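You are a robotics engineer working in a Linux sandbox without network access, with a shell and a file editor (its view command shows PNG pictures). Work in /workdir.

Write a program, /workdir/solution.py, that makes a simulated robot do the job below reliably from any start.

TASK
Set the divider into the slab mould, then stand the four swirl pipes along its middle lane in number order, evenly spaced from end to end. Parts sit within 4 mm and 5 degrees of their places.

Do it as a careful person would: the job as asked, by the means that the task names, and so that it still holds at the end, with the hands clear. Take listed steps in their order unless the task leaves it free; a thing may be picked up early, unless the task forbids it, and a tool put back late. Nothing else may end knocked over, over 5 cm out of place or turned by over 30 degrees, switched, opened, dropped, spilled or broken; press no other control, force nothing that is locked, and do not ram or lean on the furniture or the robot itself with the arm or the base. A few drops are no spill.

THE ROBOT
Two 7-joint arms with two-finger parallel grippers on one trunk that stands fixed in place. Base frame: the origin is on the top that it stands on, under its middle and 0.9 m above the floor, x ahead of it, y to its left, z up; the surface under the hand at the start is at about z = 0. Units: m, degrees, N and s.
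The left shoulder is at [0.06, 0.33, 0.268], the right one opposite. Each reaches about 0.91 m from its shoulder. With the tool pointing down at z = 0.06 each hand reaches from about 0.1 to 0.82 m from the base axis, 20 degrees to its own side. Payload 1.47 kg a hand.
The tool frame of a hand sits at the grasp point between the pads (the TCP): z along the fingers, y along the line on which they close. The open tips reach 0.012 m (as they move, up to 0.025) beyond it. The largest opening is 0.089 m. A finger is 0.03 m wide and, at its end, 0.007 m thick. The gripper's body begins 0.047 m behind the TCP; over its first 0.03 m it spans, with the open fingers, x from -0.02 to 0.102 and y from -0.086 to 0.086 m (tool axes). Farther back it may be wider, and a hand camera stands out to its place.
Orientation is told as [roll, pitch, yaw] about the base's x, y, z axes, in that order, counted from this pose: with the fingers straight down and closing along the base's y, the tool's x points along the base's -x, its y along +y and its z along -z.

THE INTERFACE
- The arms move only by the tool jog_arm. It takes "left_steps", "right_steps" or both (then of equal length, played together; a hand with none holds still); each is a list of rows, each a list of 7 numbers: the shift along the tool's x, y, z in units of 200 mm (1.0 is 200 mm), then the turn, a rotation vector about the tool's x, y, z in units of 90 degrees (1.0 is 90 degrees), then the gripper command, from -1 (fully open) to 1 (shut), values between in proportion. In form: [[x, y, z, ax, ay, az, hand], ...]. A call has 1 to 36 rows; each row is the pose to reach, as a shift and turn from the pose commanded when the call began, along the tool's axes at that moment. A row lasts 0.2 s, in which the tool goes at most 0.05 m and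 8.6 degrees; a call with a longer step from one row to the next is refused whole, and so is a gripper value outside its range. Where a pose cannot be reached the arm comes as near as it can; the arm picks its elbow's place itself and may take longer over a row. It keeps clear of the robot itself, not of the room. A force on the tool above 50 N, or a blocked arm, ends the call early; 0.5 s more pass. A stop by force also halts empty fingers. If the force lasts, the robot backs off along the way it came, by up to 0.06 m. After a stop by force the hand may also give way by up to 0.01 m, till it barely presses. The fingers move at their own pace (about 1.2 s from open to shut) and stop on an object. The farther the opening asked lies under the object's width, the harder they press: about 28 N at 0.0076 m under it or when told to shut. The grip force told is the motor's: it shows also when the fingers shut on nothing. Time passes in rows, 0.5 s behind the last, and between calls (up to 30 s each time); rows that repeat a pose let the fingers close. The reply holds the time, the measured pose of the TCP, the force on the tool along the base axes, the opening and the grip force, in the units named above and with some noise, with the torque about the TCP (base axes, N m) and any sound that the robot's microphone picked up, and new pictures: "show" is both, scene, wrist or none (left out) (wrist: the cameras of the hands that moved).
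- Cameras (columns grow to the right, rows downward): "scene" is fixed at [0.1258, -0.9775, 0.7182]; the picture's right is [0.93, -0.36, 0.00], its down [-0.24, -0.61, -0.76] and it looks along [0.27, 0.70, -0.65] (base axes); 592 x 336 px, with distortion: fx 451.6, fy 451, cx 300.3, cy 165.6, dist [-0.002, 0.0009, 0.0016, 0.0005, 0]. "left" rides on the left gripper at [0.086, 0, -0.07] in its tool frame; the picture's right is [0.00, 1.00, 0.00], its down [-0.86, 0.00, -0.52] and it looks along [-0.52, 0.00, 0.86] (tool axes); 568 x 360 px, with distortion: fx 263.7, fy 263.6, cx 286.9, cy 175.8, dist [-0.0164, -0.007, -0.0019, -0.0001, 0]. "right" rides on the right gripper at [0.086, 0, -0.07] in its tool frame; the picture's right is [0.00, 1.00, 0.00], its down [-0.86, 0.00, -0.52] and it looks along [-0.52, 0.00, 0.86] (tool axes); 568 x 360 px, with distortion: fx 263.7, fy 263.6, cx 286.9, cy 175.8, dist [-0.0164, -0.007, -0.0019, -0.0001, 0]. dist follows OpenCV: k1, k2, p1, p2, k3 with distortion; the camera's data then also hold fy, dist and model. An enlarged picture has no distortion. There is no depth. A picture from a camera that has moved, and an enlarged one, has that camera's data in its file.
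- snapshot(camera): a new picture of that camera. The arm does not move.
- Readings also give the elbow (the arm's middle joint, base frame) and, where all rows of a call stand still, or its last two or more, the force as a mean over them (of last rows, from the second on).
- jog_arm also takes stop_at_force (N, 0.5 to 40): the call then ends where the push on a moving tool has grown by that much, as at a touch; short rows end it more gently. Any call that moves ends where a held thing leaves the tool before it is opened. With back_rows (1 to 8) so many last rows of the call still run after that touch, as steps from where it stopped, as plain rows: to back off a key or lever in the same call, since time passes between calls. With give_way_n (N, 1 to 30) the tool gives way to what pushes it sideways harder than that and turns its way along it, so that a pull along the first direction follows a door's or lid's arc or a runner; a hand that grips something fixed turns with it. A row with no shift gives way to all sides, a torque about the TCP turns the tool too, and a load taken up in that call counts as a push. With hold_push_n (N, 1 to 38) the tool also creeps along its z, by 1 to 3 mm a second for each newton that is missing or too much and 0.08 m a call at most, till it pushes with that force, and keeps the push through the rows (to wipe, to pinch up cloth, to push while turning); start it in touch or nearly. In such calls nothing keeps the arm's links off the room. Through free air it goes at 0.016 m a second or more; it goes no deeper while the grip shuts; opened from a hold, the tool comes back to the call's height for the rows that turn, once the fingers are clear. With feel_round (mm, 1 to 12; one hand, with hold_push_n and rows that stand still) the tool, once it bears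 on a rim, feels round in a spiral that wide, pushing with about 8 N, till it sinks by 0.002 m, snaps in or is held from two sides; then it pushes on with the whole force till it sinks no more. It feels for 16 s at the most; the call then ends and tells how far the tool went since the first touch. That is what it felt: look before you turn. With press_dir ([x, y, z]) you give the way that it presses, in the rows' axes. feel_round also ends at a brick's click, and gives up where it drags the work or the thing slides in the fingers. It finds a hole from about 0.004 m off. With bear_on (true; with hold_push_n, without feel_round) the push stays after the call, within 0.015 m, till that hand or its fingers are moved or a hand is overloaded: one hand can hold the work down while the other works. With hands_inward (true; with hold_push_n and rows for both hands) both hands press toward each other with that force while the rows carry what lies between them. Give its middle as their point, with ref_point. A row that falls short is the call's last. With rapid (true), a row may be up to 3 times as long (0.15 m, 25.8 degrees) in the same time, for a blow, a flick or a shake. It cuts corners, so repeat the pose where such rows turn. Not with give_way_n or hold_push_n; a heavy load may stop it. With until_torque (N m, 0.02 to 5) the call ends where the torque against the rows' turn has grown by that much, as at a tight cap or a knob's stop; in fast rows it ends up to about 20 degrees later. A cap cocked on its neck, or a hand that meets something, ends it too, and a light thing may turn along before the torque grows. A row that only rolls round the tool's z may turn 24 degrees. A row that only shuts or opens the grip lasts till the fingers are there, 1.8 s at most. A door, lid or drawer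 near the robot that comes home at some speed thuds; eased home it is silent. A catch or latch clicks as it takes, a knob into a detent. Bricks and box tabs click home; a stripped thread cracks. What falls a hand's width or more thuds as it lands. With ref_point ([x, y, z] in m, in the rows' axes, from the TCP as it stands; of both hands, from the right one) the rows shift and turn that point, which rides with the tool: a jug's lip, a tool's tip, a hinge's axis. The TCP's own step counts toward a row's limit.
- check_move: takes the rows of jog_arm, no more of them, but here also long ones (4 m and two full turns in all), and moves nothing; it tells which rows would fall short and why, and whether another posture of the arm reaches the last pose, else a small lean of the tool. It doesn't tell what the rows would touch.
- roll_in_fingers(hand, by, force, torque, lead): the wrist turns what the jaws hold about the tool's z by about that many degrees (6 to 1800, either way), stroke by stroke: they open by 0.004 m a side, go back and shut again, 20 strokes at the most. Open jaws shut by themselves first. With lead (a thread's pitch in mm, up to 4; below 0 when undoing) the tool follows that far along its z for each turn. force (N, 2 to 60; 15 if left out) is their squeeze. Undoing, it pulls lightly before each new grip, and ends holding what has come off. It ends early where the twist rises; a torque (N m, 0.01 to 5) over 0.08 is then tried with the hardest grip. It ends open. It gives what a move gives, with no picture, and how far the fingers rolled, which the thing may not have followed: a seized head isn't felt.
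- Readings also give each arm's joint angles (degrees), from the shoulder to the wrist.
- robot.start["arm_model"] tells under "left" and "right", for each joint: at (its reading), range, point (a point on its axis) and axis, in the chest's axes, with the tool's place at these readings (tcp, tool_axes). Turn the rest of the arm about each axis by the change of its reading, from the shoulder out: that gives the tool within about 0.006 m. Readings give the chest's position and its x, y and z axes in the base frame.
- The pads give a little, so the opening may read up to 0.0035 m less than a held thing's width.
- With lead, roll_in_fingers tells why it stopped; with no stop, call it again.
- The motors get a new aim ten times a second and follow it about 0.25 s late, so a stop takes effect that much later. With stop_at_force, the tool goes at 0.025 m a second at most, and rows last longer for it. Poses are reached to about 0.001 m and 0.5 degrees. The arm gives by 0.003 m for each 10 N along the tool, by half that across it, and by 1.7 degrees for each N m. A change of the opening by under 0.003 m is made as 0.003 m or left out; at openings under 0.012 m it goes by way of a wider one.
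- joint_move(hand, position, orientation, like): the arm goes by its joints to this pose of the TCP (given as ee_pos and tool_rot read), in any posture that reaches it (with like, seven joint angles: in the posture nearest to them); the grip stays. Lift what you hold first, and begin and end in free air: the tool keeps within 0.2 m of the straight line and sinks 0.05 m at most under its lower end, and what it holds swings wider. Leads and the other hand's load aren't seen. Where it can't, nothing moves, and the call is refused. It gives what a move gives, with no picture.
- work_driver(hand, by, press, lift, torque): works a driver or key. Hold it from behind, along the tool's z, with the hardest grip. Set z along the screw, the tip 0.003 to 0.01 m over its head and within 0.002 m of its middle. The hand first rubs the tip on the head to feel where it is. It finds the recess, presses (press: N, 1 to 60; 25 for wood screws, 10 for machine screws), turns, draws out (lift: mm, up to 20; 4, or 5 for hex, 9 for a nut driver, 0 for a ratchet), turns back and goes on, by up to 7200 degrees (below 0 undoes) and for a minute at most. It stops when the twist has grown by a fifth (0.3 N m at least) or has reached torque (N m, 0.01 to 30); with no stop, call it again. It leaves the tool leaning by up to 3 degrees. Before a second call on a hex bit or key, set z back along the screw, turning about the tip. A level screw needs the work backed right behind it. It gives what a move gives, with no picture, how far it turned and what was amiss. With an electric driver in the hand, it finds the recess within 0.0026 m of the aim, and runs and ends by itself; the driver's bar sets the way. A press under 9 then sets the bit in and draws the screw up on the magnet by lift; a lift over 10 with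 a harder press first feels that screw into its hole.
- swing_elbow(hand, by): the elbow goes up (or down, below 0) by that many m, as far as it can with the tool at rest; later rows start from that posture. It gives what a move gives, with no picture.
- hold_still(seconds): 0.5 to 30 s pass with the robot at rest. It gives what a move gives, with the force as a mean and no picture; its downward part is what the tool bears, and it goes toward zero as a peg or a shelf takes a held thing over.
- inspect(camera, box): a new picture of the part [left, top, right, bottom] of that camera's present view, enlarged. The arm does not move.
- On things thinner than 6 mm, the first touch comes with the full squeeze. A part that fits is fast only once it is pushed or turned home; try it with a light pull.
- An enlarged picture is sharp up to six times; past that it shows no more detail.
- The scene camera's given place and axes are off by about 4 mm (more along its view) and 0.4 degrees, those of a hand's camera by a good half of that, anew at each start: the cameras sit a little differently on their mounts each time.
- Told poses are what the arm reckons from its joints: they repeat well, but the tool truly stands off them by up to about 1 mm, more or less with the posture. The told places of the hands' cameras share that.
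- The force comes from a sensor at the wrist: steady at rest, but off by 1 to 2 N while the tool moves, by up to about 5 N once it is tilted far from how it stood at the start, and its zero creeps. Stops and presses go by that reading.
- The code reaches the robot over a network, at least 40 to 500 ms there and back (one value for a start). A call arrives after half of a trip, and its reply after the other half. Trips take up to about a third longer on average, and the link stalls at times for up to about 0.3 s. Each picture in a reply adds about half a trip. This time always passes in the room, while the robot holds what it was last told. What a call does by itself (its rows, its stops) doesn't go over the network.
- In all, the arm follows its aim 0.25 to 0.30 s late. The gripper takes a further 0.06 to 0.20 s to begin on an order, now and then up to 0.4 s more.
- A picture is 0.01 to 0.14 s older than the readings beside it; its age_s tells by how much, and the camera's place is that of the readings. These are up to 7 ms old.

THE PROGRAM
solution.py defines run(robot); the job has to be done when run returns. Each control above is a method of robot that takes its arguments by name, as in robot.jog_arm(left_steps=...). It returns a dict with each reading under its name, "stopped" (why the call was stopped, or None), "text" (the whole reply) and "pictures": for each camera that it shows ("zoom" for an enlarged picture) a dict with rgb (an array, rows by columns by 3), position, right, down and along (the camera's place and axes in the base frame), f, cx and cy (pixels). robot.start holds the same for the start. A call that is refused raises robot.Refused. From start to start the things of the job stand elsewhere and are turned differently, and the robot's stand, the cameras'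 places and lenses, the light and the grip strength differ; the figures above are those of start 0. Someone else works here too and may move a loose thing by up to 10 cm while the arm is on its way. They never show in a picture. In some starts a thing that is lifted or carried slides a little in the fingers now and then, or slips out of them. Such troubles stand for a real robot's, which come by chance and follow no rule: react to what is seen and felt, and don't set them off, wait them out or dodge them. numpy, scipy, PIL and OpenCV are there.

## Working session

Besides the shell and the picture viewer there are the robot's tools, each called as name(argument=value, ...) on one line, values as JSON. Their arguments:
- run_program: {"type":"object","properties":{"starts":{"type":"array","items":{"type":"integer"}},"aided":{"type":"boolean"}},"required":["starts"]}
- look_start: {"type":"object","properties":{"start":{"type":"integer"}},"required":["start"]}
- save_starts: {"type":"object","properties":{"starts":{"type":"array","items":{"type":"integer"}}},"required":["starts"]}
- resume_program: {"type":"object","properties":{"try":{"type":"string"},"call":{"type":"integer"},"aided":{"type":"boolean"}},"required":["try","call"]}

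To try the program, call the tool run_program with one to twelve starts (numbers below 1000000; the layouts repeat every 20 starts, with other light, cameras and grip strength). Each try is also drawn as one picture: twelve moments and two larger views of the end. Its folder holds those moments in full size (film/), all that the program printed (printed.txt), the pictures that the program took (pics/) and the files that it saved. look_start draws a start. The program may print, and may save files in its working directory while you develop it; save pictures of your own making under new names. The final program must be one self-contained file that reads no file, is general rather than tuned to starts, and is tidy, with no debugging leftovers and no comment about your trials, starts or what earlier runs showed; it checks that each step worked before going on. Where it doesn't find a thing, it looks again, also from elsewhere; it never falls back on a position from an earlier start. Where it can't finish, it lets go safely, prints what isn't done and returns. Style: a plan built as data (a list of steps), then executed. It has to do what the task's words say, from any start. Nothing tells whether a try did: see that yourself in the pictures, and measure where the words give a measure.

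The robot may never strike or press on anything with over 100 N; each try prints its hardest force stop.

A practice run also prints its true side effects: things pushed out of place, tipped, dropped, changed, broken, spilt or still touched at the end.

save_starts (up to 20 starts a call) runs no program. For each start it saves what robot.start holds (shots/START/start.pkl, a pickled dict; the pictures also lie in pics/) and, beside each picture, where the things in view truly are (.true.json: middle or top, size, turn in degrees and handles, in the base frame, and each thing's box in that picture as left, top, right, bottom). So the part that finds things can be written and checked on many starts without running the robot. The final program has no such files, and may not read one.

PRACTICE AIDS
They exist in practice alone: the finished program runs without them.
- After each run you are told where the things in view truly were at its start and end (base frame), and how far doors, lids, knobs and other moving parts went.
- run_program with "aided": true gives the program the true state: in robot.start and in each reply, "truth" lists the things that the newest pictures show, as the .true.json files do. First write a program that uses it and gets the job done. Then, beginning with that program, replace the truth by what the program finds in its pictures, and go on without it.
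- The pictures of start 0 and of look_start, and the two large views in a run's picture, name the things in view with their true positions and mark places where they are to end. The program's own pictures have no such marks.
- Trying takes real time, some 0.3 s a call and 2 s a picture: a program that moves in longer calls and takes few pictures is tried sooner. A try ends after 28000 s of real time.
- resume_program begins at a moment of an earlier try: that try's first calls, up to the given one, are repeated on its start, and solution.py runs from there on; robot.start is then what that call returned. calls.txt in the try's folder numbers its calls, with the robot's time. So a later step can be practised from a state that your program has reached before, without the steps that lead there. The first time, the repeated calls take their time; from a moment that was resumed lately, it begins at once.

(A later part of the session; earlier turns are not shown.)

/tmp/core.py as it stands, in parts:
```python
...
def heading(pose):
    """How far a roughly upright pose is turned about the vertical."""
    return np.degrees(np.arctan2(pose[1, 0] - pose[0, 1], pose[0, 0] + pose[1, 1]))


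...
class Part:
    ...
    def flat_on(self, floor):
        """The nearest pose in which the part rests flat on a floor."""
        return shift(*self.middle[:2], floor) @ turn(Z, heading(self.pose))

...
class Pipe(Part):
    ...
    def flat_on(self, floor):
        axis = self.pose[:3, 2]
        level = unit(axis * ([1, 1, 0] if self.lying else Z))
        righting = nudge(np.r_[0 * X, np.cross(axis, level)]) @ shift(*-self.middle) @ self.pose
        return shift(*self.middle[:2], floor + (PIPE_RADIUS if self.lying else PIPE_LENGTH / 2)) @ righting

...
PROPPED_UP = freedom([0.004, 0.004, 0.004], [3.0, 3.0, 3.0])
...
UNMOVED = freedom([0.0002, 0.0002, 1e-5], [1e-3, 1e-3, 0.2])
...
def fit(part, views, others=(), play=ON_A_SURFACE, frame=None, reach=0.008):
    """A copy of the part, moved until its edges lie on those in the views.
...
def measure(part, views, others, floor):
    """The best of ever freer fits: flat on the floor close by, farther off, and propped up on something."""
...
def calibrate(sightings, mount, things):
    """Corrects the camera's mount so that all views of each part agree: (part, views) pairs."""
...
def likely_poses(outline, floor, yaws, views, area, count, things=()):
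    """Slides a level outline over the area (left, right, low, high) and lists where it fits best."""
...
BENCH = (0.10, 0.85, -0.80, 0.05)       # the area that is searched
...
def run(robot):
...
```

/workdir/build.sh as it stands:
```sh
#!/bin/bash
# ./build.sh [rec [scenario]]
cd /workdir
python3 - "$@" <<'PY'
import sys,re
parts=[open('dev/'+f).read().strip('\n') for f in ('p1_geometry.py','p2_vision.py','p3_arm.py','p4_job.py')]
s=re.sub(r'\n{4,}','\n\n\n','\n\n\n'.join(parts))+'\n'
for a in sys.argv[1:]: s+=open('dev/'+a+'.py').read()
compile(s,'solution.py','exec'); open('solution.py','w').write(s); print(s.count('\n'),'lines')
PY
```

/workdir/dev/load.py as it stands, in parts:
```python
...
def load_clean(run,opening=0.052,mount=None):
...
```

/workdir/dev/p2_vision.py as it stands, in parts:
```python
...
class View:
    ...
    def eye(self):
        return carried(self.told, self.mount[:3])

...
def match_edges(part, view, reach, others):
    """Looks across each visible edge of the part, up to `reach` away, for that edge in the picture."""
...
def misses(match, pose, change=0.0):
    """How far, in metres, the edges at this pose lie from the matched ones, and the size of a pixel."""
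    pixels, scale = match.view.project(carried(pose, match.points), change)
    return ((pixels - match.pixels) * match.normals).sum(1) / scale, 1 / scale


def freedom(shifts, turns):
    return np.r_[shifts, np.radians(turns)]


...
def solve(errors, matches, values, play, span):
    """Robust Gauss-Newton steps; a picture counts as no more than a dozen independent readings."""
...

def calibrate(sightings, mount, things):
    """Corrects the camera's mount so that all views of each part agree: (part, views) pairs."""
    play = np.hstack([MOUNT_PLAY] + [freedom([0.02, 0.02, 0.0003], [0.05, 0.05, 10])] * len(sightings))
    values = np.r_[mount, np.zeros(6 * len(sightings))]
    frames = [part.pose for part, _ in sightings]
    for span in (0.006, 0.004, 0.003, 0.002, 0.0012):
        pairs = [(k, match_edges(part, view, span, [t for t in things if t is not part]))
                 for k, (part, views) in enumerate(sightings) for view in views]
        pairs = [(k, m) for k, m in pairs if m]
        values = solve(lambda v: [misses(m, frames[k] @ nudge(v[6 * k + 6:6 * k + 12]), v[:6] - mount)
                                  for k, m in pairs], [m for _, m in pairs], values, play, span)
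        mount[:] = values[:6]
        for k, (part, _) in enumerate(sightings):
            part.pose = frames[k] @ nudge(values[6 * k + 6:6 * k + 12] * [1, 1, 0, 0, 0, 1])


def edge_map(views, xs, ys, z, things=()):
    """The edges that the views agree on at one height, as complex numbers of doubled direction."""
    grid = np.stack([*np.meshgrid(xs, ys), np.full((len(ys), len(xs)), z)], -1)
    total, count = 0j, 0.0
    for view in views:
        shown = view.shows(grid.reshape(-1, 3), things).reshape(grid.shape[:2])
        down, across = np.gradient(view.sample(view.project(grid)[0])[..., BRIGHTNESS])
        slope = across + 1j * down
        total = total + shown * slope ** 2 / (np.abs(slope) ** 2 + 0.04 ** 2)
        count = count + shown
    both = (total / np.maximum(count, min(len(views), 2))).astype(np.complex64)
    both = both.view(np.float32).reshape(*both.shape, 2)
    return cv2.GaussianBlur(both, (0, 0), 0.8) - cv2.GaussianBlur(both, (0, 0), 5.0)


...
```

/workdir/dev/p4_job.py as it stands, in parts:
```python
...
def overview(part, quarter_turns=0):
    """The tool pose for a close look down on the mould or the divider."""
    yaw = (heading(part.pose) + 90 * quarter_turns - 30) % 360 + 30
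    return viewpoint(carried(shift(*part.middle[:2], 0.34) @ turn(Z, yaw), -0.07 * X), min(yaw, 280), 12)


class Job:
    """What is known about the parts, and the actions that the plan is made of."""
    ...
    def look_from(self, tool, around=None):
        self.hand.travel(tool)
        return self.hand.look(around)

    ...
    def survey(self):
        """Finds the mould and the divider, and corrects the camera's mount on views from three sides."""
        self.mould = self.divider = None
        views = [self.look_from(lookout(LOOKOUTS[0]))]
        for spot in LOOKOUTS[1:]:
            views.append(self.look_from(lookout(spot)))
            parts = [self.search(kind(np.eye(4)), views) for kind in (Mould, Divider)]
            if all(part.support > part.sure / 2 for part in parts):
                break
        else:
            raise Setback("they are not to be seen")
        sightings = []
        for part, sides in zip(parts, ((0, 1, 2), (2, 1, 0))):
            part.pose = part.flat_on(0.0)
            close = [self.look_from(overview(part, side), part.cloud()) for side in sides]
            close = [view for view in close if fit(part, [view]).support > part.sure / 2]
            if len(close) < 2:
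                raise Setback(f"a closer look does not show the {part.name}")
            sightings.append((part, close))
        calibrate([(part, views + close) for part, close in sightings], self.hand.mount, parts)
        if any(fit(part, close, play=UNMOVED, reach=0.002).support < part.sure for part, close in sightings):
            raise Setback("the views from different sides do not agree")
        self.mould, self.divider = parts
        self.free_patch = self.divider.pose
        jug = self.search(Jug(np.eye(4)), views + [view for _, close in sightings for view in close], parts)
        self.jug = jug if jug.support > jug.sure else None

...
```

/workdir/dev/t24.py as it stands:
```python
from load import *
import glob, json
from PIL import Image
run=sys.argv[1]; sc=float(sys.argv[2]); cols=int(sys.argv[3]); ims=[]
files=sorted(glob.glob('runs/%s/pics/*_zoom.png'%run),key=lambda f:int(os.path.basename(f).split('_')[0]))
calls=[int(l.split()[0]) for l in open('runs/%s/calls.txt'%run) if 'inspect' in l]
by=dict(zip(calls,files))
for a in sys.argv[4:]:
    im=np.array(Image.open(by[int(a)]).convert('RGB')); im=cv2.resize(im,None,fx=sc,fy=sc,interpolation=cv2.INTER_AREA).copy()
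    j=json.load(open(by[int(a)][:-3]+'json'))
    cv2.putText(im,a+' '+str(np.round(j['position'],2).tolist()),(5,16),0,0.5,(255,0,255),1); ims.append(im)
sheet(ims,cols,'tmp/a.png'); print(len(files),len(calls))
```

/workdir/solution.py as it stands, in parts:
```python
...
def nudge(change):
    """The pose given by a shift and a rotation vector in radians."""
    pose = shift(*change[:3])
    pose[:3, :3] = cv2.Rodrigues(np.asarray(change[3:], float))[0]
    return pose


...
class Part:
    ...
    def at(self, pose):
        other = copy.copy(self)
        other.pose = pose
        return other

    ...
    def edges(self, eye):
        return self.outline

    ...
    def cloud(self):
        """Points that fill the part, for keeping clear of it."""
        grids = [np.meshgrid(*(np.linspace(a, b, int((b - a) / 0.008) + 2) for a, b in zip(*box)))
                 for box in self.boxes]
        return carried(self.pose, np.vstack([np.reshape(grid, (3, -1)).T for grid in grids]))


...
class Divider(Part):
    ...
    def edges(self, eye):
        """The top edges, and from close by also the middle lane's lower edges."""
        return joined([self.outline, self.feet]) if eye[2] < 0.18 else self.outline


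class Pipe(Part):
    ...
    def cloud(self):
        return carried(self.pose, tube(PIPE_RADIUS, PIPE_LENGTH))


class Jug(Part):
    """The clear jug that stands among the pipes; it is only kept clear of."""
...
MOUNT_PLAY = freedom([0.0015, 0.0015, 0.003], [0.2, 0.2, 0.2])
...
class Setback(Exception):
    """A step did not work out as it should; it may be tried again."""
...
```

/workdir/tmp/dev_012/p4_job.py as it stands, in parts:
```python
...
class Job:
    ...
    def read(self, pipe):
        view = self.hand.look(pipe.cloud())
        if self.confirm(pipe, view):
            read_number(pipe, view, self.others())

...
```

```bash
cd /workdir && python3 dev/t36.py 031 && cp tmp/a.png tmp/b.png && grep -n inspect runs/031_start247/calls.txt | head -24 | awk '{printf "%s ",$1}'; python3 dev/t24.py 031_start247 0.6 4 $(grep inspect runs/031_start247/calls.txt | head -16 | awk '{print $1}')
```

```text
3:3 5:5 7:7 9:9 11:11 14:14 16:16 18:18 20:20 22:22 25:25 27:27 29:29 31:31 38:38 40:40 42:42 44:44 46:46 48:48 50:50 52:52 56:56 57:57 114 114
```

View /workdir/tmp/b.png

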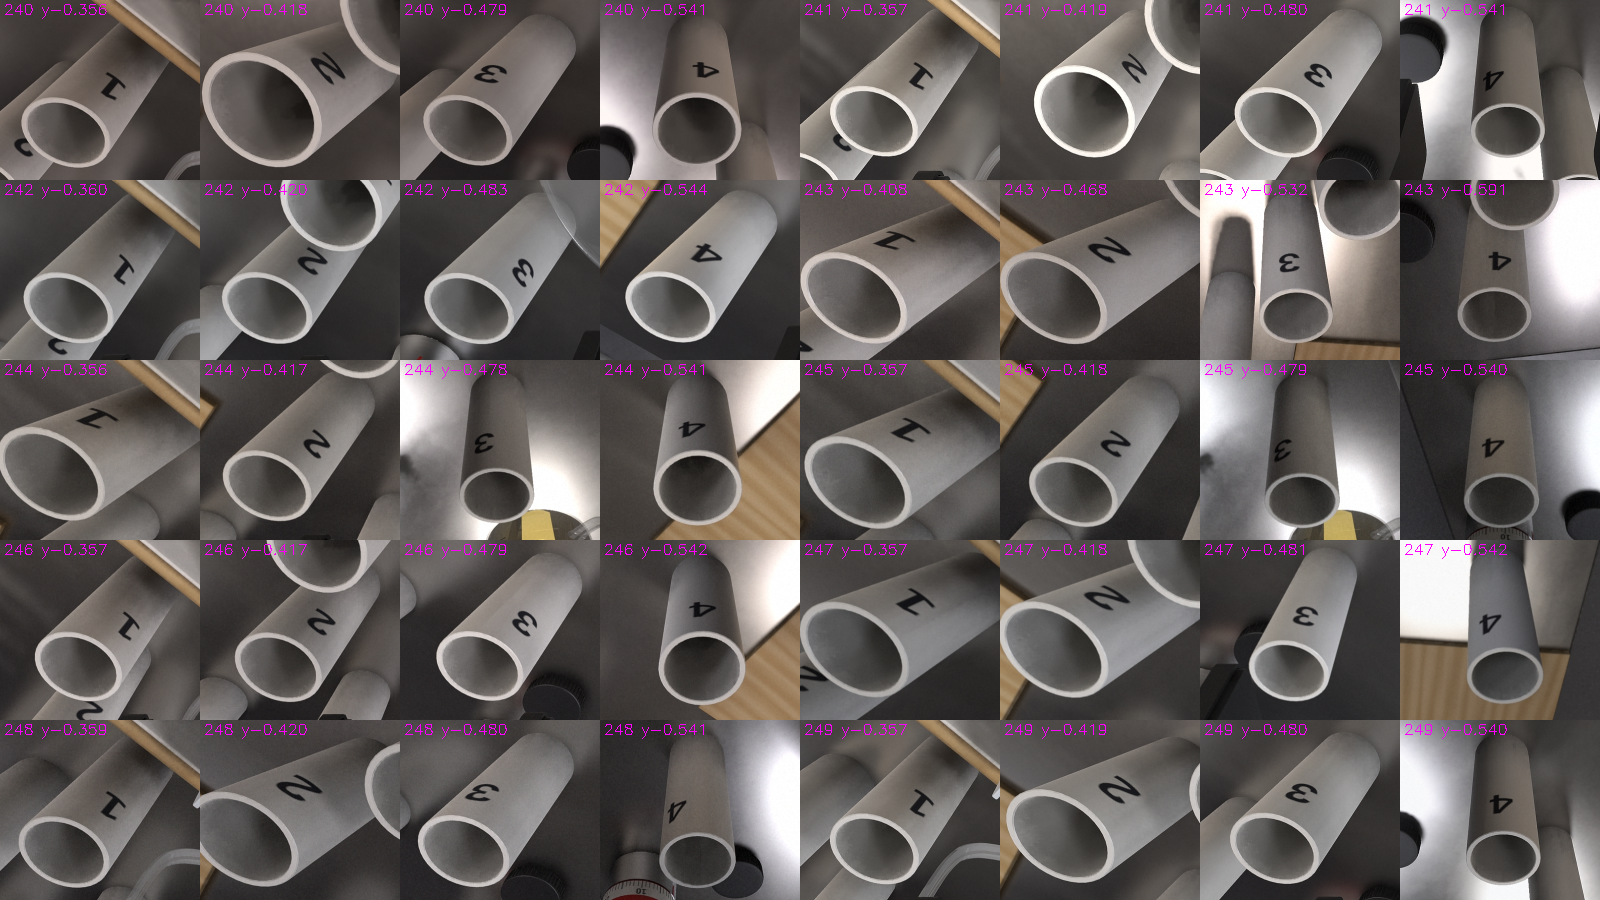

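View /workdir/tmp/a.png

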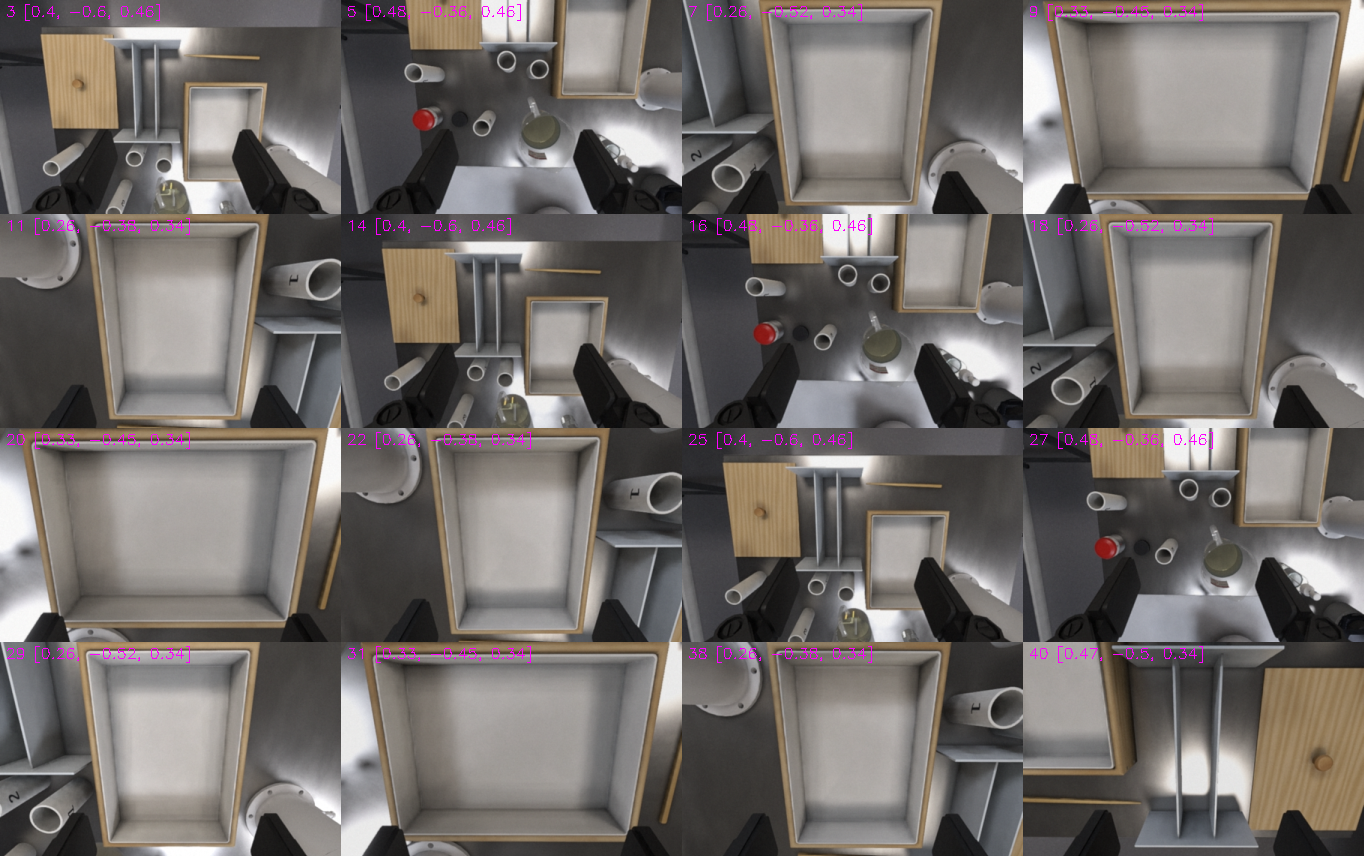

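```bash
cd /workdir && cat > dev/t37.py <<'EOF'
from load import *
import glob
np.set_printoptions(suppress=True,precision=2,linewidth=200)
def search(kind,views):
    fits=[measure(kind(p),views,(),0.0) for p in likely_poses(kind.outline,0.0,kind.yaws,views,BENCH,4)]
    return max(fits,key=support_of)
FREE=PROPPED_UP
def one(run,first=0):
    get,calls=load_clean(run,opening=0.089); c=calls[first:]
    views=[get(c[0]),get(c[1])]; parts=[search(Mould,views),search(Divider,views)]
    s=np.array([p.support for p in parts])
    for p in parts: p.pose=p.flat_on(0.0)
    closes=[[get(n) for n in c[2:5]],[get(n) for n in c[5:8]]]
    if run.endswith('247') and first<10: closes[1]=[]
    a=[np.array([fit(p,[v]).support for v in cl]) for p,cl in zip(parts,closes)]
    b=[np.array([fit(p,[v],play=FREE).support for v in cl]) for p,cl in zip(parts,closes)]
    mount=views[0].mount
    calibrate([(p,views+cl) for p,cl in zip(parts,closes)],mount,parts)
    f=np.array([fit(p,cl,play=UNMOVED,reach=0.002).support for p,cl in zip(parts,closes)])
    print(run[-3:],'search',s,'flat',*a,'free',*b,'mount',mount[:3]*1000,np.degrees(mount[3:]),'after',f,flush=True)
if __name__=='__main__':
    if sys.argv[1]=='247':
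        for k in (0,5,10): one('031_start247',k)
    else:
        for r in sorted(glob.glob('runs/03[01]_*')+glob.glob('runs/027_*')+glob.glob('runs/021_*'))[int(sys.argv[1])::2]: one(r[5:])
EOF
python3 dev/t37.py 247; (timeout 500 python3 dev/t37.py 0 > tmp/s0.txt & timeout 500 python3 dev/t37.py 1 > tmp/s1.txt; wait); cat tmp/s0.txt tmp/s1.txt | sort | sed 's/0\.\([0-9]\)/.\1/g; s/  */ /g'
```

```text
247 search [0.56 0.73] flat [0.52 0.19 0.17] [] free [0.9  0.31 0.17] [] mount [2.49 0.48 3.18] [-0.1  -0.16 -0.12] after [0.45 0.  ]
247 search [0.53 0.76] flat [0.57 0.16 0.17] [] free [0.9  0.28 0.17] [] mount [2.86 0.3  2.86] [-0.15 -0.21 -0.2 ] after [0.46 0.  ]
247 search [0.55 0.7 ] flat [0.66 0.27 0.18] [0.51 0.49 0.35] free [0.9  0.21 0.17] [0.84 0.84 0.79] mount [-1.35  0.6   3.01] [-0.06 -0.31 -0.07] after [0.91 0.88]
200 search [.64 .85] flat [.45 .54 .42] [.52 .5 .37] free [.89 .93 .86] [.85 .85 .82] mount [ 1.43 .77 -4.28] [ .01 -.13 0. ] after [.89 .93]
201 search [.67 .76] flat [.47 .43 .44] [.51 .66 .37] free [.88 .88 .84] [.83 .83 .82] mount [ 1.31 .98 -2.55] [-.15 -.29 -.2 ] after [.86 .88]
202 search [.51 .84] flat [.53 .49 .5 ] [.51 .5 .44] free [.89 .92 .85] [.84 .84 .81] mount [ .66 -.6 -6.16] [-.29 -.15 -.09] after [.87 .89]
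203 search [.67 .75] flat [.77 .89 .86] [.84 .8 .77] free [.91 .92 .89] [.85 .81 .77] mount [-2.47 1.22 -.44] [-.09 -.1 .12] after [.91 .87]
204 search [.64 .85] flat [.87 .88 .86] [.84 .46 .79] free [.87 .91 .86] [.84 .82 .79] mount [-2.96 -1.83 -.25] [ .04 -.04 -0. ] after [.88 .84]
205 search [.57 .69] flat [.59 .42 .44] [.59 .44 .35] free [.87 .91 .85] [.85 .78 .77] mount [ 1.17 2.09 -1.71] [-.03 .04 .02] after [.85 .85]
206 search [.73 .83] flat [.6 .46 .48] [.75 .47 .36] free [.89 .9 .88] [.84 .82 .81] mount [ 1.78 .31 -2.17] [-.01 .01 .07] after [.89 .88]
207 search [.51 .82] flat [.48 .27 .2 ] [.61 .37 .43] free [.92 .21 .3 ] [.52 .82 .8 ] mount [ 1.22 -.53 5.25] [-.11 -.02 -.03] after [.38 .4 ]
208 search [.61 .75] flat [.88 .89 .78] [.84 .82 .8 ] free [.88 .9 .82] [.84 .83 .81] mount [ 1.78 -1.18 -.05] [-.27 .3 -.25] after [.85 .88]
209 search [.68 .85] flat [.56 .48 .8 ] [.85 .75 .76] free [.91 .93 .9 ] [.85 .84 .8 ] mount [ .55 .63 -.82] [-.29 -.01 .07] after [.89 .88]
210 search [.59 .84] flat [.55 .5 .72] [.84 .49 .47] free [.91 .92 .9 ] [.84 .85 .81] mount [-.94 -.72 2.1 ] [-.11 -.26 -.12] after [.89 .89]
211 search [.76 .79] flat [.61 .61 .79] [.85 .74 .72] free [.91 .9 .88] [.85 .76 .77] mount [ 1.69 -.24 -.95] [-.23 -.14 .02] after [.89 .85]
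212 search [.55 .58] flat [.59 .51 .67] [.75 .65 .57] free [.9 .88 .87] [.83 .84 .8 ] mount [-.57 -.61 -2.32] [-.05 -.09 -.08] after [.86 .87]
213 search [.58 .71] flat [.47 .47 .46] [.58 .38 .38] free [.91 .93 .92] [.58 .82 .81] mount [-.69 -.1 5.09] [-.3 .05 .07] after [.93 .87]
214 search [.67 .84] flat [.68 .43 .44] [.57 .47 .49] free [.89 .93 .87] [.85 .81 .78] mount [ 1.31 .7 -1.4 ] [-.31 -.01 .19] after [.89 .87]
215 search [.54 .82] flat [.48 .5 .42] [.56 .38 .37] free [.91 .92 .89] [.84 .82 .82] mount [ .46 -.08 5.12] [-.08 .05 -.09] after [.92 .88]
216 search [.62 .79] flat [.64 .49 .47] [.51 .5 .23] free [.9 .9 .87] [.84 .98 .79] mount [-2.57 -.98 2.01] [ .21 -.02 .16] after [.89 .92]
217 search [.65 .82] flat [.5 .41 .44] [.51 .48 .35] free [.9 .92 .89] [.85 .82 .82] mount [ .06 1.15 -1.57] [-.24 .01 -.17] after [.89 .88]
218 search [.58 .71] flat [.65 .52 .54] [.51 .48 .35] free [.91 .91 .89] [.84 .82 .77] mount [-1.19 -.2 -1.75] [-.33 -.13 -.02] after [.9 .86]
219 search [.55 .7 ] flat [.5 .47 .53] [.52 .63 .38] free [.89 .9 .84] [.83 .81 .77] mount [ 1.23 -.11 -5.11] [-.25 -.4 .44] after [.81 .86]
220 search [.63 .83] flat [.57 .45 .48] [.53 .49 .37] free [.92 .92 .9 ] [.84 .84 .81] mount [ .76 -1.32 2.87] [-.06 -.25 .12] after [.91 .89]
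221 search [.75 .83] flat [.88 .86 .83] [.83 .84 .81] free [.89 .89 .85] [.83 .84 .81] mount [ 1.73 -3.15 -1.62] [-.03 -.06 -.09] after [.88 .89]
224 search [.66 .84] flat [.88 .77 .88] [.84 .46 .57] free [.89 .93 .91] [.84 .81 .78] mount [-2.16 1.11 1.59] [ .05 -.06 .01] after [.91 .89]
229 search [.68 .83] flat [.84 .67 .74] [.84 .5 .8 ] free [.89 .9 .86] [.84 .84 .79] mount [ .3 -.11 -1.19] [-.08 -.1 -0. ] after [.88 .89]
230 search [.66 .84] flat [.62 .64 .78] [.56 .56 .72] free [.9 .91 .88] [.84 .85 .81] mount [-.36 -1.76 -2.36] [-.13 -.06 -.18] after [.88 .86]
231 search [.74 .77] flat [.89 .86 .86] [.84 .77 .77] free [.89 .87 .86] [.84 .77 .77] mount [-.54 -.4 .16] [-.01 -.18 -.07] after [.89 .85]
232 search [.48 .58] flat [.59 .3 .28] [.78 .37 .36] free [.91 .21 .32] [.67 .81 .8 ] mount [ .29 -1.49 2.75] [-.25 -.34 -.06] after [.43 .34]
233 search [.61 .83] flat [.88 .89 .83] [.84 .82 .8 ] free [.88 .89 .86] [.84 .82 .81] mount [ 2.16 -.61 .2 ] [-.26 -.09 -.13] after [.87 .88]
234 search [.61 .81] flat [.91 .86 .83] [.84 .79 .76] free [.91 .92 .87] [.85 .81 .78] mount [ 1.97 -.4 .77] [ .01 -.14 -.22] after [.9 .87]
235 search [.6 .66] flat [.5 .42 .53] [.51 .68 .37] free [.87 .89 .85] [.83 .84 .82] mount [-.49 -.56 -2.92] [-.19 -.21 .02] after [.88 .89]
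236 search [.65 .78] flat [.89 .88 .86] [.83 .83 .8 ] free [.89 .9 .86] [.83 .83 .8 ] mount [-.7 -.95 -0. ] [-.03 -.24 .09] after [.87 .88]
237 search [.63 .85] flat [.89 .91 .84] [.84 .83 .82] free [.89 .9 .84] [.84 .84 .82] mount [-1.06 -2.43 -.58] [ .1 .26 -.02] after [.87 .89]
238 search [.69 .82] flat [.84 .55 .61] [.85 .73 .76] free [.91 .93 .9 ] [.85 .83 .78] mount [-.5 .32 -1.08] [-.05 -.17 .03] after [.9 .87]
239 search [.64 .74] flat [.59 .7 .65] [.51 .52 .76] free [.9 .9 .86] [.85 .82 .77] mount [-2.84 -.34 -1.61] [-.2 .2 .03] after [.89 .84]
240 search [.68 .85] flat [.9 .87 .87] [.84 .84 .81] free [.9 .91 .88] [.84 .84 .81] mount [ 1.51 -1.62 -1.09] [.02 .02 .05] after [.88 .89]
241 search [.74 .81] flat [.5 .45 .72] [.51 .58 .48] free [.92 .9 .9 ] [.83 .85 .82] mount [-1.76 -.31 -2.03] [-.22 -.15 -.08] after [.89 .9 ]
242 search [.66 .83] flat [.9 .89 .86] [.85 .75 .82] free [.9 .92 .88] [.85 .83 .82] mount [ 1.41 -.67 .42] [-.35 -.06 .32] after [.8 .9]
243 search [.66 .59] flat [.45 .48 .44] [.51 .65 .36] free [.9 .9 .87] [.84 .81 .78] mount [ 3.11 .39 -3.43] [ .01 -.18 .03] after [.87 .86]
244 search [.65 .79] flat [.6 .55 .76] [.84 .62 .7 ] free [.88 .91 .85] [.84 .79 .78] mount [ 1.12 .63 -1.73] [ .21 .08 -.35] after [.88 .86]
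245 search [.65 .7 ] flat [.87 .88 .82] [.83 .79 .77] free [.88 .9 .85] [.83 .79 .77] mount [ .1 -2.66 -1.3 ] [-.09 -.21 -.12] after [.87 .86]
246 search [.47 .76] flat [.46 .61 .44] [.53 .34 .37] free [.89 .91 .85] [.84 .86 .81] mount [-1.91 -.54 -5.03] [-.01 .17 .1 ] after [.87 .89]
247 search [.56 .73] flat [.52 .19 .17] [] free [.9 .31 .17] [] mount [2.49 .48 3.18] [-.1 -.16 -.12] after [.45 0. ]
248 search [.65 .83] flat [.45 .43 .4 ] [.51 .38 .38] free [.9 .91 .87] [.84 .83 .8 ] mount [ 1.55 -.71 3.78] [0. .03 .22] after [.91 .88]
249 search [.68 .84] flat [.69 .82 .88] [.84 .85 .74] free [.9 .92 .88] [.84 .87 .81] mount [-2.59 -.93 -1.02] [-.18 .17 -.06] after [.92 .89]
```

```bash
cd /workdir && cp solution.py tmp/solution_031.py && python3 - <<'EOF'
def sub(f,a,b):
    s=open(f).read(); assert s.count(a)==1,(f,a,s.count(a)); open(f,'w').write(s.replace(a,b))
sub('dev/p4_job.py','''        sightings = []
        for part, sides in zip(parts, ((0, 1, 2), (2, 1, 0))):
            part.pose = part.flat_on(0.0)
            close = [self.look_from(overview(part, side), part.cloud()) for side in sides]
            close = [view for view in close if fit(part, [view]).support > part.sure / 2]
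            if len(close) < 2:
                raise Setback(f"a closer look does not show the {part.name}")
            sightings.append((part, close))
        calibrate([(part, views + close) for part, close in sightings], self.hand.mount, parts)
''','''        parts = [part.at(part.flat_on(0.0)) for part in parts]
        sightings = [(part, []) for part in parts]
        for (part, close), sides in zip(sightings, ((0, 1, 2), (2, 1, 0))):
            for side in sides:
                view = self.look_from(overview(part, side), part.cloud())
                if fit(part, [view]).support > part.sure / 2:
                    close.append(view)
                    calibrate([(thing, views + seen) for thing, seen in sightings], self.hand.mount, parts)
            if len(close) < 2:
                raise Setback(f"a closer look does not show the {part.name}")
''')
EOF
./build.sh && cat > dev/t38.py <<'EOF'
from load import *
import glob, time, importlib.util, load as L
np.set_printoptions(suppress=True,precision=1,linewidth=200)
def mod(p):
    s=importlib.util.spec_from_file_location('m',p); m=importlib.util.module_from_spec(s); s.loader.exec_module(m); return m
M=mod(sys.argv[1]); sd=float(sys.argv[2]); step=int(sys.argv[3])
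class H: pass
for r in sorted(glob.glob('runs/03[01]_*')+glob.glob('runs/027_*')+glob.glob('runs/021_*'))[::step]:
    run=r[5:]; rng=np.random.default_rng(int(run[-3:])); extra=sd*rng.normal(size=6)*MOUNT_PLAY
    job=M.Job.__new__(M.Job); job.hand=H(); job.hand.mount=np.zeros(6); job.divider=job.mould=None; job.pipes=[]
    get,calls=load_clean(run,opening=0.089,mount=job.hand.mount); calls=calls[10:] if run.endswith('247') else calls
    search=job.search
    job.search=lambda part,views,hiding=(): part if part.name=='jug' else search(part,views,hiding)
    out=[]; t=time.process_time()
    for attempt in range(3):
        it=iter(calls)
        def look(*a):
            v=get(next(it)); v.told=v.told@nudge(extra); return v
        job.look_from=look
        try: job.survey(); out.append('ok'); break
        except M.Setback as e: out.append(str(e)[:8].replace(' ','_'))
    print(run[-3:],','.join(out),*((job.mould.pose[:2,3]*1000,job.divider.pose[:2,3]*1000) if job.mould else ()),job.hand.mount[:3]*1000,'%.0fs'%(time.process_time()-t),flush=True)
EOF
(timeout 570 python3 dev/t38.py tmp/solution_031.py 0 1 > tmp/o0.txt & timeout 570 python3 dev/t38.py solution.py 0 1 > tmp/n0.txt; wait); wc -l tmp/o0.txt tmp/n0.txt; echo old; grep -v ' ok ' tmp/o0.txt; echo new; grep -v ' ok ' tmp/n0.txt; paste tmp/o0.txt tmp/n0.txt | head -8
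```

```text
1185 lines
  44 tmp/o0.txt
  44 tmp/n0.txt
  88 total
old
207 the_view,ok [ 266.  -449.5] [ 472.9 -564.4] [-2.1  2.6  6.3] 13s
232 the_view,ok [ 264.6 -499.5] [ 471.6 -614.1] [-0.2  2.1  4.1] 12s
new
200 ok [ 265.3 -448.9] [ 472.4 -563.5] [ 1.4  0.8 -4.3] 8s	200 ok [ 265.3 -448.9] [ 472.4 -563.5] [ 1.4  0.8 -4.3] 9s
201 ok [ 315.1 -449.3] [ 521.7 -565. ] [ 1.3  1.  -2.6] 7s	201 ok [ 315.1 -449.3] [ 521.7 -565. ] [ 1.3  1.  -2.6] 9s
202 ok [ 265.  -449.4] [ 472.2 -564.5] [ 0.7 -0.6 -6.2] 8s	202 ok [ 265.  -449.4] [ 472.2 -564.5] [ 0.7 -0.6 -6.2] 9s
203 ok [ 264.6 -499.5] [ 471.8 -614.3] [-2.5  1.2 -0.4] 6s	203 ok [ 264.6 -499.5] [ 471.8 -614.3] [-2.5  1.2 -0.4] 8s
204 ok [ 266.1 -450.2] [ 473.3 -565.2] [-3.  -1.8 -0.2] 7s	204 ok [ 266.1 -450.2] [ 473.3 -565.2] [-3.  -1.8 -0.2] 8s
205 ok [ 265.  -448.9] [ 472.1 -563.8] [ 1.2  2.1 -1.7] 7s	205 ok [ 265.  -448.9] [ 472.1 -563.8] [ 1.2  2.1 -1.7] 9s
206 ok [ 315.1 -451.1] [ 522.  -566.4] [ 1.8  0.3 -2.2] 6s	206 ok [ 315.1 -451.1] [ 522.  -566.4] [ 1.8  0.3 -2.2] 8s
207 the_view,ok [ 266.  -449.5] [ 472.9 -564.4] [-2.1  2.6  6.3] 13s	207 ok [ 266.  -449.5] [ 472.9 -564.4] [-2.1  2.6  6.3] 9s
```

```bash
cd /workdir && (timeout 575 python3 dev/t38.py tmp/solution_031.py 1.3 1 > tmp/o1.txt & timeout 575 python3 dev/t38.py solution.py 1.3 1 > tmp/n1.txt; wait); wc -l tmp/o1.txt tmp/n1.txt; echo old; grep -v ' ok ' tmp/o1.txt; echo new; grep -v ' ok ' tmp/n1.txt; python3 - <<'EOF'
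import re,numpy as np
def rd(f): return {l[:3]:np.array(re.findall(r'-?\d+\.\d*',l[4:]),float) for l in open('/workdir/tmp/'+f)}
o,a,b=rd('o0.txt'),rd('n0.txt'),rd('n1.txt')
print('old vs new',max(np.abs(o[k][:4]-a[k][:4]).max() for k in a))
print('stress',sorted((round(np.abs(a[k][:4]-b[k][:4]).max(),1),k) for k in b if len(b[k])>=7)[-5:])
EOF
```

```text
  44 tmp/o1.txt
  44 tmp/n1.txt
  88 total
old
201 the_view,the_view,the_view [ 1.1 -1.2  4.5] 19s
207 the_view,a_closer,a_closer [1.2 1.2 4.4] 18s
208 a_closer,a_closer,a_closer [0. 0. 0.] 17s
213 the_view,ok [ 265.5 -450.1] [ 472.4 -565. ] [-1.1  1.9  6.1] 12s
216 a_closer,a_closer,a_closer [0. 0. 0.] 17s
218 the_view,ok [ 264.7 -450.4] [ 471.9 -565.1] [-3.4  1.4 -4.3] 13s
219 a_closer,a_closer,a_closer [0. 0. 0.] 17s
231 the_view,ok [ 315.1 -499.4] [ 522.3 -613.9] [ 0.2 -5.7 -0.4] 11s
235 the_view,ok [ 264.6 -451.3] [ 472. -566.] [-5.6 -2.6 -9.4] 13s
238 the_view,ok [ 264.7 -450.3] [ 471.1 -566.5] [-1.9  4.6 -5.1] 12s
242 a_closer,a_closer,a_closer [0. 0. 0.] 16s
247 the_view,ok [ 265.9 -449.1] [ 472.8 -564.5] [-1.7  1.6 -4.3] 12s
new
204 a_closer,a_closer,a_closer [ 0.3  2.3 -7.8] 20s
208 the_view,ok [ 265.5 -449.9] [ 472.6 -565.1] [2.4 1.7 5.3] 15s
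216 a_closer,a_closer,a_closer [ 2.1  0.1 -1.4] 19s
219 a_closer,a_closer,a_closer [ -1.3  -2.4 -10. ] 19s
235 a_closer,a_closer,a_closer [-0.  -0.5 -8.5] 18s
236 a_closer,a_closer,a_closer [2.8 0.8 0.4] 19s
242 a_closer,a_closer,a_closer [-0.7 -1.  -2.3] 19s
old vs new 0.19999999999998863
stress [(np.float64(0.1), '230'), (np.float64(0.1), '231'), (np.float64(0.1), '238'), (np.float64(0.1), '247'), (np.float64(0.2), '207')]
```

```bash
cd /workdir && cat > dev/t39.py <<'EOF'
from load import *
import glob
np.set_printoptions(suppress=True,precision=1,linewidth=200)
def search(kind,views):
    fits=[measure(kind(p),views,(),0.0) for p in likely_poses(kind.outline,0.0,kind.yaws,views,BENCH,4)]
    return max(fits,key=support_of)
for n in sys.argv[1:]:
    run=[r[5:] for r in glob.glob('runs/03[01]_*'+n)+glob.glob('runs/02[17]_*'+n)][0]
    extra=1.3*np.random.default_rng(int(n)).normal(size=6)*MOUNT_PLAY
    get0,calls=load_clean(run,opening=0.089)
    def get(k):
        v=get0(k); v.told=v.told@nudge(extra); return v
    views=[get(calls[0]),get(calls[1])]; parts=[search(Mould,views),search(Divider,views)]; mount=views[0].mount
    print(n,'extra',extra[:3]*1000,np.degrees(extra[3:]),[(p.middle*1000,round(heading(p.pose),1),round(p.support,2)) for p in parts])
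    parts=[p.at(p.flat_on(0.0)) for p in parts]; S=[(p,[]) for p in parts]; it=iter(calls[2:])
    for p,close in S:
        for s in range(3):
            v=get(next(it)); a=fit(p,[v]); b=fit(fit(p,[v],play=PROPPED_UP),[v],play=PROPPED_UP,reach=0.004); c=fit(fit(p,[v],play=PROPPED_UP,reach=0.016),[v],play=PROPPED_UP,reach=0.004)
            if a.support>p.sure/2: close.append(v); calibrate([(t,views+z) for t,z in S],mount,parts)
            print('   ',p.name,s,'flat %.2f free %.2f wide %.2f'%(a.support,b.support,c.support),(c.middle-p.middle)*1000,'mount',mount[:3]*1000,np.degrees(mount[3:]))
EOF
python3 dev/t39.py 204 216 219 235 236 242 | sed 's/np.float64//g; s/array//g; s/  */ /g'
```

```text
204 extra [1.8 0.3 8.8] [ 0.3 0. -0.2] [(([ 267.9, -449.3, 38.5]), (89.4), (0.49)), (([ 468.5, -563.3, 40.8]), (90.0), (0.84))]
 mould 0 flat 0.54 free 0.52 wide 0.88 [ 0. 1.3 -8.3] mount [-0. -0.2 -8.6] [-0.3 -0. 0.2]
 mould 1 flat 0.89 free 0.91 wide 0.91 [ 2.8 -10.1 0.2] mount [ 0.2 2.1 -7.8] [-0.4 0. 0.2]
 mould 2 flat 0.16 free 0.24 wide 0.86 [ 10.7 -10.1 0.3] mount [ 0.2 2.1 -7.8] [-0.4 0. 0.2]
 divider 0 flat 0.15 free 0.15 wide 0.84 [ 11.2 -10.8 1.1] mount [ 0.2 2.1 -7.8] [-0.4 0. 0.2]
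 divider 1 flat 0.13 free 0.15 wide 0.83 [ 0.7 -11.6 1.4] mount [ 0.2 2.1 -7.8] [-0.4 0. 0.2]
 divider 2 flat 0.79 free 0.79 wide 0.79 [ 0. -0.9 1.3] mount [ 0.3 2.3 -7.8] [-0.4 0. 0.2]
216 extra [0.4 4. 4.9] [ 0.3 0.2 -0.4] [(([ 261.7, -446.6, 38.5]), (89.9), (0.55)), (([ 466.7, -558.9, 50. ]), (90.4), (0.72))]
 mould 0 flat 0.61 free 0.90 wide 0.90 [-0.4 0.7 -1.5] mount [ 0. -0.7 -1.9] [-0.1 -0.1 0.5]
 mould 1 flat 0.90 free 0.90 wide 0.90 [ 0.9 -8.4 0.4] mount [ 2.1 -0.1 -1.5] [-0.1 -0.1 0.5]
 mould 2 flat 0.15 free 0.25 wide 0.87 [ 11. -10.8 0. ] mount [ 2.1 -0.1 -1.5] [-0.1 -0.1 0.5]
 divider 0 flat 0.11 free 0.14 wide 0.84 [ 11.2 -11.1 0.6] mount [ 2.1 -0.1 -1.5] [-0.1 -0.1 0.5]
 divider 1 flat 0.14 free 0.16 wide 0.98 [ 0.4 -11.4 0.6] mount [ 2.1 -0.1 -1.5] [-0.1 -0.1 0.5]
 divider 2 flat 0.80 free 0.79 wide 0.79 [-0.2 -0.6 0.8] mount [ 2.1 0.1 -1.4] [-0.1 -0.1 0.5]
219 extra [-2.7 -1.3 3.4] [ 0.8 -0.3 -0.1] [(([ 274.6, -460. , 38.5]), (89.0), (0.55)), (([ 476.4, -572.3, 35.9]), (90.2), (0.69))]
 mould 0 flat 0.14 free 0.55 wide 0.89 [ -6.9 4.5 -10.4] mount [0. 0. 0.] [0. 0. 0.]
 mould 1 flat 0.50 free 0.55 wide 0.87 [ -7.3 10.1 -10.5] mount [ 2.7 -2.5 -1.8] [-0.3 -0.5 0.8]
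 mould 2 flat 0.18 free 0.18 wide 0.49 [-8.6 -3. 4.7] mount [ 2.7 -2.5 -1.8] [-0.3 -0.5 0.8]
 divider 0 flat 0.16 free 0.25 wide 0.83 [-6.7 10.9 -8.6] mount [ 2.7 -2.5 -1.8] [-0.3 -0.5 0.8]
 divider 1 flat 0.49 free 0.59 wide 0.79 [ 3.6 5.9 -8.1] mount [ 2.5 1.5 -1.3] [-0.3 -0.1 0.7]
 divider 2 flat 0.39 free 0.77 wide 0.77 [ 0.8 0.6 -6.7] mount [ 2.9 -0.1 -8.3] [-1.1 -0.1 0.6]
235 extra [5.5 2.1 6.5] [ 0. -0.4 -0.4] [(([ 263.6, -450.4, 38.5]), (91.1), (0.38)), (([ 468.7, -562.5, 40.3]), (90.1), (0.63))]
 mould 0 flat 0.51 free 0.74 wide 0.87 [ 1.4 1.3 -8.2] mount [-0.1 -0.5 -8.5] [-0.4 0.2 0.4]
 mould 1 flat 0.17 free 0.18 wide 0.89 [ 2.7 -9.1 -0.4] mount [-0.1 -0.5 -8.5] [-0.4 0.2 0.4]
 mould 2 flat 0.17 free 0.19 wide 0.84 [11.7 -6.2 0.6] mount [-0.1 -0.5 -8.5] [-0.4 0.2 0.4]
 divider 0 flat 0.13 free 0.17 wide 0.83 [11.5 -6.9 -0.6] mount [-0.1 -0.5 -8.5] [-0.4 0.2 0.4]
 divider 1 flat 0.18 free 0.19 wide 0.83 [ 2.5 -10. 0.1] mount [-0.1 -0.5 -8.5] [-0.4 0.2 0.4]
 divider 2 flat 0.82 free 0.82 wide 0.82 [-0.4 -1.3 0.2] mount [-0.1 0.2 -8.3] [-0.3 0.3 0.5]
236 extra [1.3 3.1 1.2] [ 0.6 -0.1 -0.4] [(([ 261.8, -453. , 38.5]), (89.8), (0.57)), (([ 469.6, -565.1, 50. ]), (90.1), (0.65))]
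 mould 0 flat 0.62 free 0.89 wide 0.89 [-0.5 -3.2 -1.3] mount [ 0. 0.2 -0.3] [-0.6 -0.1 0.4]
 mould 1 flat 0.89 free 0.90 wide 0.90 [ 0.9 -7.2 0.2] mount [2.8 0.8 0.3] [-0.6 -0.1 0.5]
 mould 2 flat 0.16 free 0.25 wide 0.85 [ 10.8 -10.6 -0.2] mount [2.8 0.8 0.3] [-0.6 -0.1 0.5]
 divider 0 flat 0.17 free 0.18 wide 0.83 [ 10.4 -10. 0.4] mount [2.8 0.8 0.3] [-0.6 -0.1 0.5]
 divider 1 flat 0.16 free 0.19 wide 0.82 [ -0.1 -10.2 0.5] mount [2.8 0.8 0.3] [-0.6 -0.1 0.5]
 divider 2 flat 0.80 free 0.80 wide 0.80 [ 0. -0.2 1. ] mount [2.8 0.8 0.4] [-0.6 -0.1 0.5]
242 extra [-2.5 -3.7 1.1] [-0.2 -0.5 0. ] [(([ 276.3, -455.9, 38.5]), (89.1), (0.52)), (([ 480.2, -569.4, 50. ]), (89.8), (0.84))]
 mould 0 flat 0.65 free 0.90 wide 0.90 [ 2.5 0.6 -2. ] mount [-0. 0.1 -2. ] [0. 0.4 0.2]
 mould 1 flat 0.11 free 0.13 wide 0.90 [ 0.4 8.9 -0.1] mount [-0. 0.1 -2. ] [0. 0.4 0.2]
 mould 2 flat 0.31 free 0.39 wide 0.39 [-8.5 -1. -0.9] mount [-0.5 -1. -2.4] [0.1 0.4 0.1]
 divider 0 flat 0.12 free 0.17 wide 0.64 [-9.3 -1. -6.4] mount [-0.5 -1. -2.4] [0.1 0.4 0.1]
 divider 1 flat 0.15 free 0.21 wide 0.82 [-0.2 9.8 0.6] mount [-0.5 -1. -2.4] [0.1 0.4 0.1]
 divider 2 flat 0.83 free 0.82 wide 0.82 [-0.1 -0.2 1. ] mount [-0.7 -1. -2.3] [0.1 0.5 0.2]
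```

```bash
cd /workdir && python3 - <<'EOF'
def sub(f,a,b):
    s=open(f).read(); assert s.count(a)==1,(f,a,s.count(a)); open(f,'w').write(s.replace(a,b))
s=open('dev/p2_vision.py').read()
old=s[s.index('def calibrate('):s.index('def edge_map(')]
sub('dev/p2_vision.py',old,'''def sight(part, views, things):
    """The part's edges in the views that show it, each fitted by itself as the mount may still be off."""
    others, matches = [thing for thing in things if thing is not part], []
    for view in views:
        fitted = fit(fit(part, [view], others, PROPPED_UP, reach=0.016), [view], others, PROPPED_UP, reach=0.004)
        if fitted.support > part.sure:
            matches.append(match_edges(fitted, view, 0.0012, others))
    return [match for match in matches if match]


def calibrate(sightings, mount):
    """Corrects the camera's mount and the parts' poses till they agree with each part's matched edges."""
    play = np.hstack([MOUNT_PLAY] + [freedom([0.02, 0.02, 0.0003], [0.05, 0.05, 10])] * len(sightings))
    values = np.r_[mount, np.zeros(6 * len(sightings))]
    changes = {part: slice(6 * k, 6 * k + 6) for k, part in enumerate(sightings, 1)}
    pairs = [(part, match) for part in sightings for match in sightings[part]]
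    for span in (0.03, 0.01, 0.003, 0.0012):
        values = solve(lambda v: [misses(m, part.pose @ nudge(v[changes[part]]), v[:6] - mount) for part, m in pairs],
                       [m for _, m in pairs], values, play, span)
    mount[:] = values[:6]
    for part, change in changes.items():
        part.pose = part.pose @ nudge(values[change] * [1, 1, 0, 0, 0, 1])


''')
s=open('dev/p4_job.py').read()
old=s[s.index('        sightings = [(part, []) for part in parts]'):s.index('        self.jug = jug if')]
sub('dev/p4_job.py',old,'''        sightings = {part: sight(part, views, parts) for part in parts}
        close = {part: [] for part in parts}
        for part, sides in zip(parts, ((0, 1, 2), (2, 1, 0))):
            for side in sides:
                for match in sight(part, [self.look_from(overview(part, side), part.cloud())], parts):
                    sightings[part].append(match)
                    close[part].append(match.view)
                    calibrate(sightings, self.hand.mount)
            if len(close[part]) < 2:
                raise Setback(f"a closer look does not show the {part.name}")
        if any(fit(part, close[part], play=UNMOVED, reach=0.002).support < part.sure for part in parts):
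            raise Setback("the views from different sides do not agree")
        self.mould, self.divider = parts
        self.free_patch = self.divider.pose
        jug = self.search(Jug(np.eye(4)), views + close[self.mould] + close[self.divider], parts)
''')
EOF
./build.sh && (timeout 575 python3 dev/t38.py solution.py 0 1 > tmp/n0.txt & timeout 575 python3 dev/t38.py solution.py 1.3 1 > tmp/n1.txt; wait); wc -l tmp/n0.txt tmp/n1.txt; echo plain; grep -v ' ok ' tmp/n0.txt; echo stress; grep -v ' ok ' tmp/n1.txt; cat > dev/t40.py <<'EOF'
import re,numpy as np
np.set_printoptions(suppress=True,precision=2)
def rd(f): return {l[:3]:np.array(re.findall(r'-?\d+\.\d*',l[4:]),float) for l in open('/workdir/tmp/'+f)}
o,a,b=rd('o0.txt'),rd('n0.txt'),rd('n1.txt')
print('old vs new',np.max([np.abs(o[k]-a[k]) for k in a if len(a[k])>=7],0))
print('stress',sorted((float(round(np.abs(a[k][:4]-b[k][:4]).max(),1)),k) for k in b if len(b[k])>=7)[-5:])
for n,d in (('old',o),('new',a)):
    e=np.array([(d[k][:4]-[265,-450,472,-565]+25)%50-25 for k in d if len(d[k])>=7]); print(n,'err mean',e.mean(0),'sd',e.std(0),'max',np.abs(e).max(0))
EOF
python3 dev/t40.py
```

```text
1194 lines
  44 tmp/n0.txt
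  44 tmp/n1.txt
  88 total
plain
stress
old vs new [0.1 0.1 0.2 0.3 0.3 0.5 0.3]
stress [(0.1, '238'), (0.1, '241'), (0.1, '242'), (0.1, '243'), (0.1, '244')]
old err mean [-0.09  0.15 -0.1   0.15] sd [0.58 0.61 0.6  0.77] max [1.9 1.3 2.  1.8]
new err mean [-0.09  0.15 -0.15  0.09] sd [0.57 0.61 0.6  0.77] max [1.9 1.3 2.  1.8]
```

```bash
cd /workdir && ./build.sh && md5sum solution.py && awk 'length>120{print FILENAME": "FNR": "length}' solution.py; (python3 -m pyflakes solution.py 2>/dev/null || true); sed -n '/def survey/,/self.jug = jug/p' solution.py; grep -n "open(\|pickle\|truth\|start [0-9]" solution.py
```

```text
1194 lines
f2b6b91cf63156f019ce47d9692d86bd  solution.py
    def survey(self):
        """Finds the mould and the divider, and corrects the camera's mount on views from three sides."""
        self.mould = self.divider = None
        views = [self.look_from(lookout(LOOKOUTS[0]))]
        for spot in LOOKOUTS[1:]:
            views.append(self.look_from(lookout(spot)))
            parts = [self.search(kind(np.eye(4)), views) for kind in (Mould, Divider)]
            if all(part.support > part.sure / 2 for part in parts):
                break
        else:
            raise Setback("they are not to be seen")
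        parts = [part.at(part.flat_on(0.0)) for part in parts]
        sightings = {part: sight(part, views, parts) for part in parts}
        close = {part: [] for part in parts}
        for part, sides in zip(parts, ((0, 1, 2), (2, 1, 0))):
            for side in sides:
                for match in sight(part, [self.look_from(overview(part, side), part.cloud())], parts):
                    sightings[part].append(match)
                    close[part].append(match.view)
                    calibrate(sightings, self.hand.mount)
            if len(close[part]) < 2:
                raise Setback(f"a closer look does not show the {part.name}")
        if any(fit(part, close[part], play=UNMOVED, reach=0.002).support < part.sure for part in parts):
            raise Setback("the views from different sides do not agree")
        self.mould, self.divider = parts
        self.free_patch = self.divider.pose
        jug = self.search(Jug(np.eye(4)), views + close[self.mould] + close[self.divider], parts)
        self.jug = jug if jug.support > jug.sure else None
```

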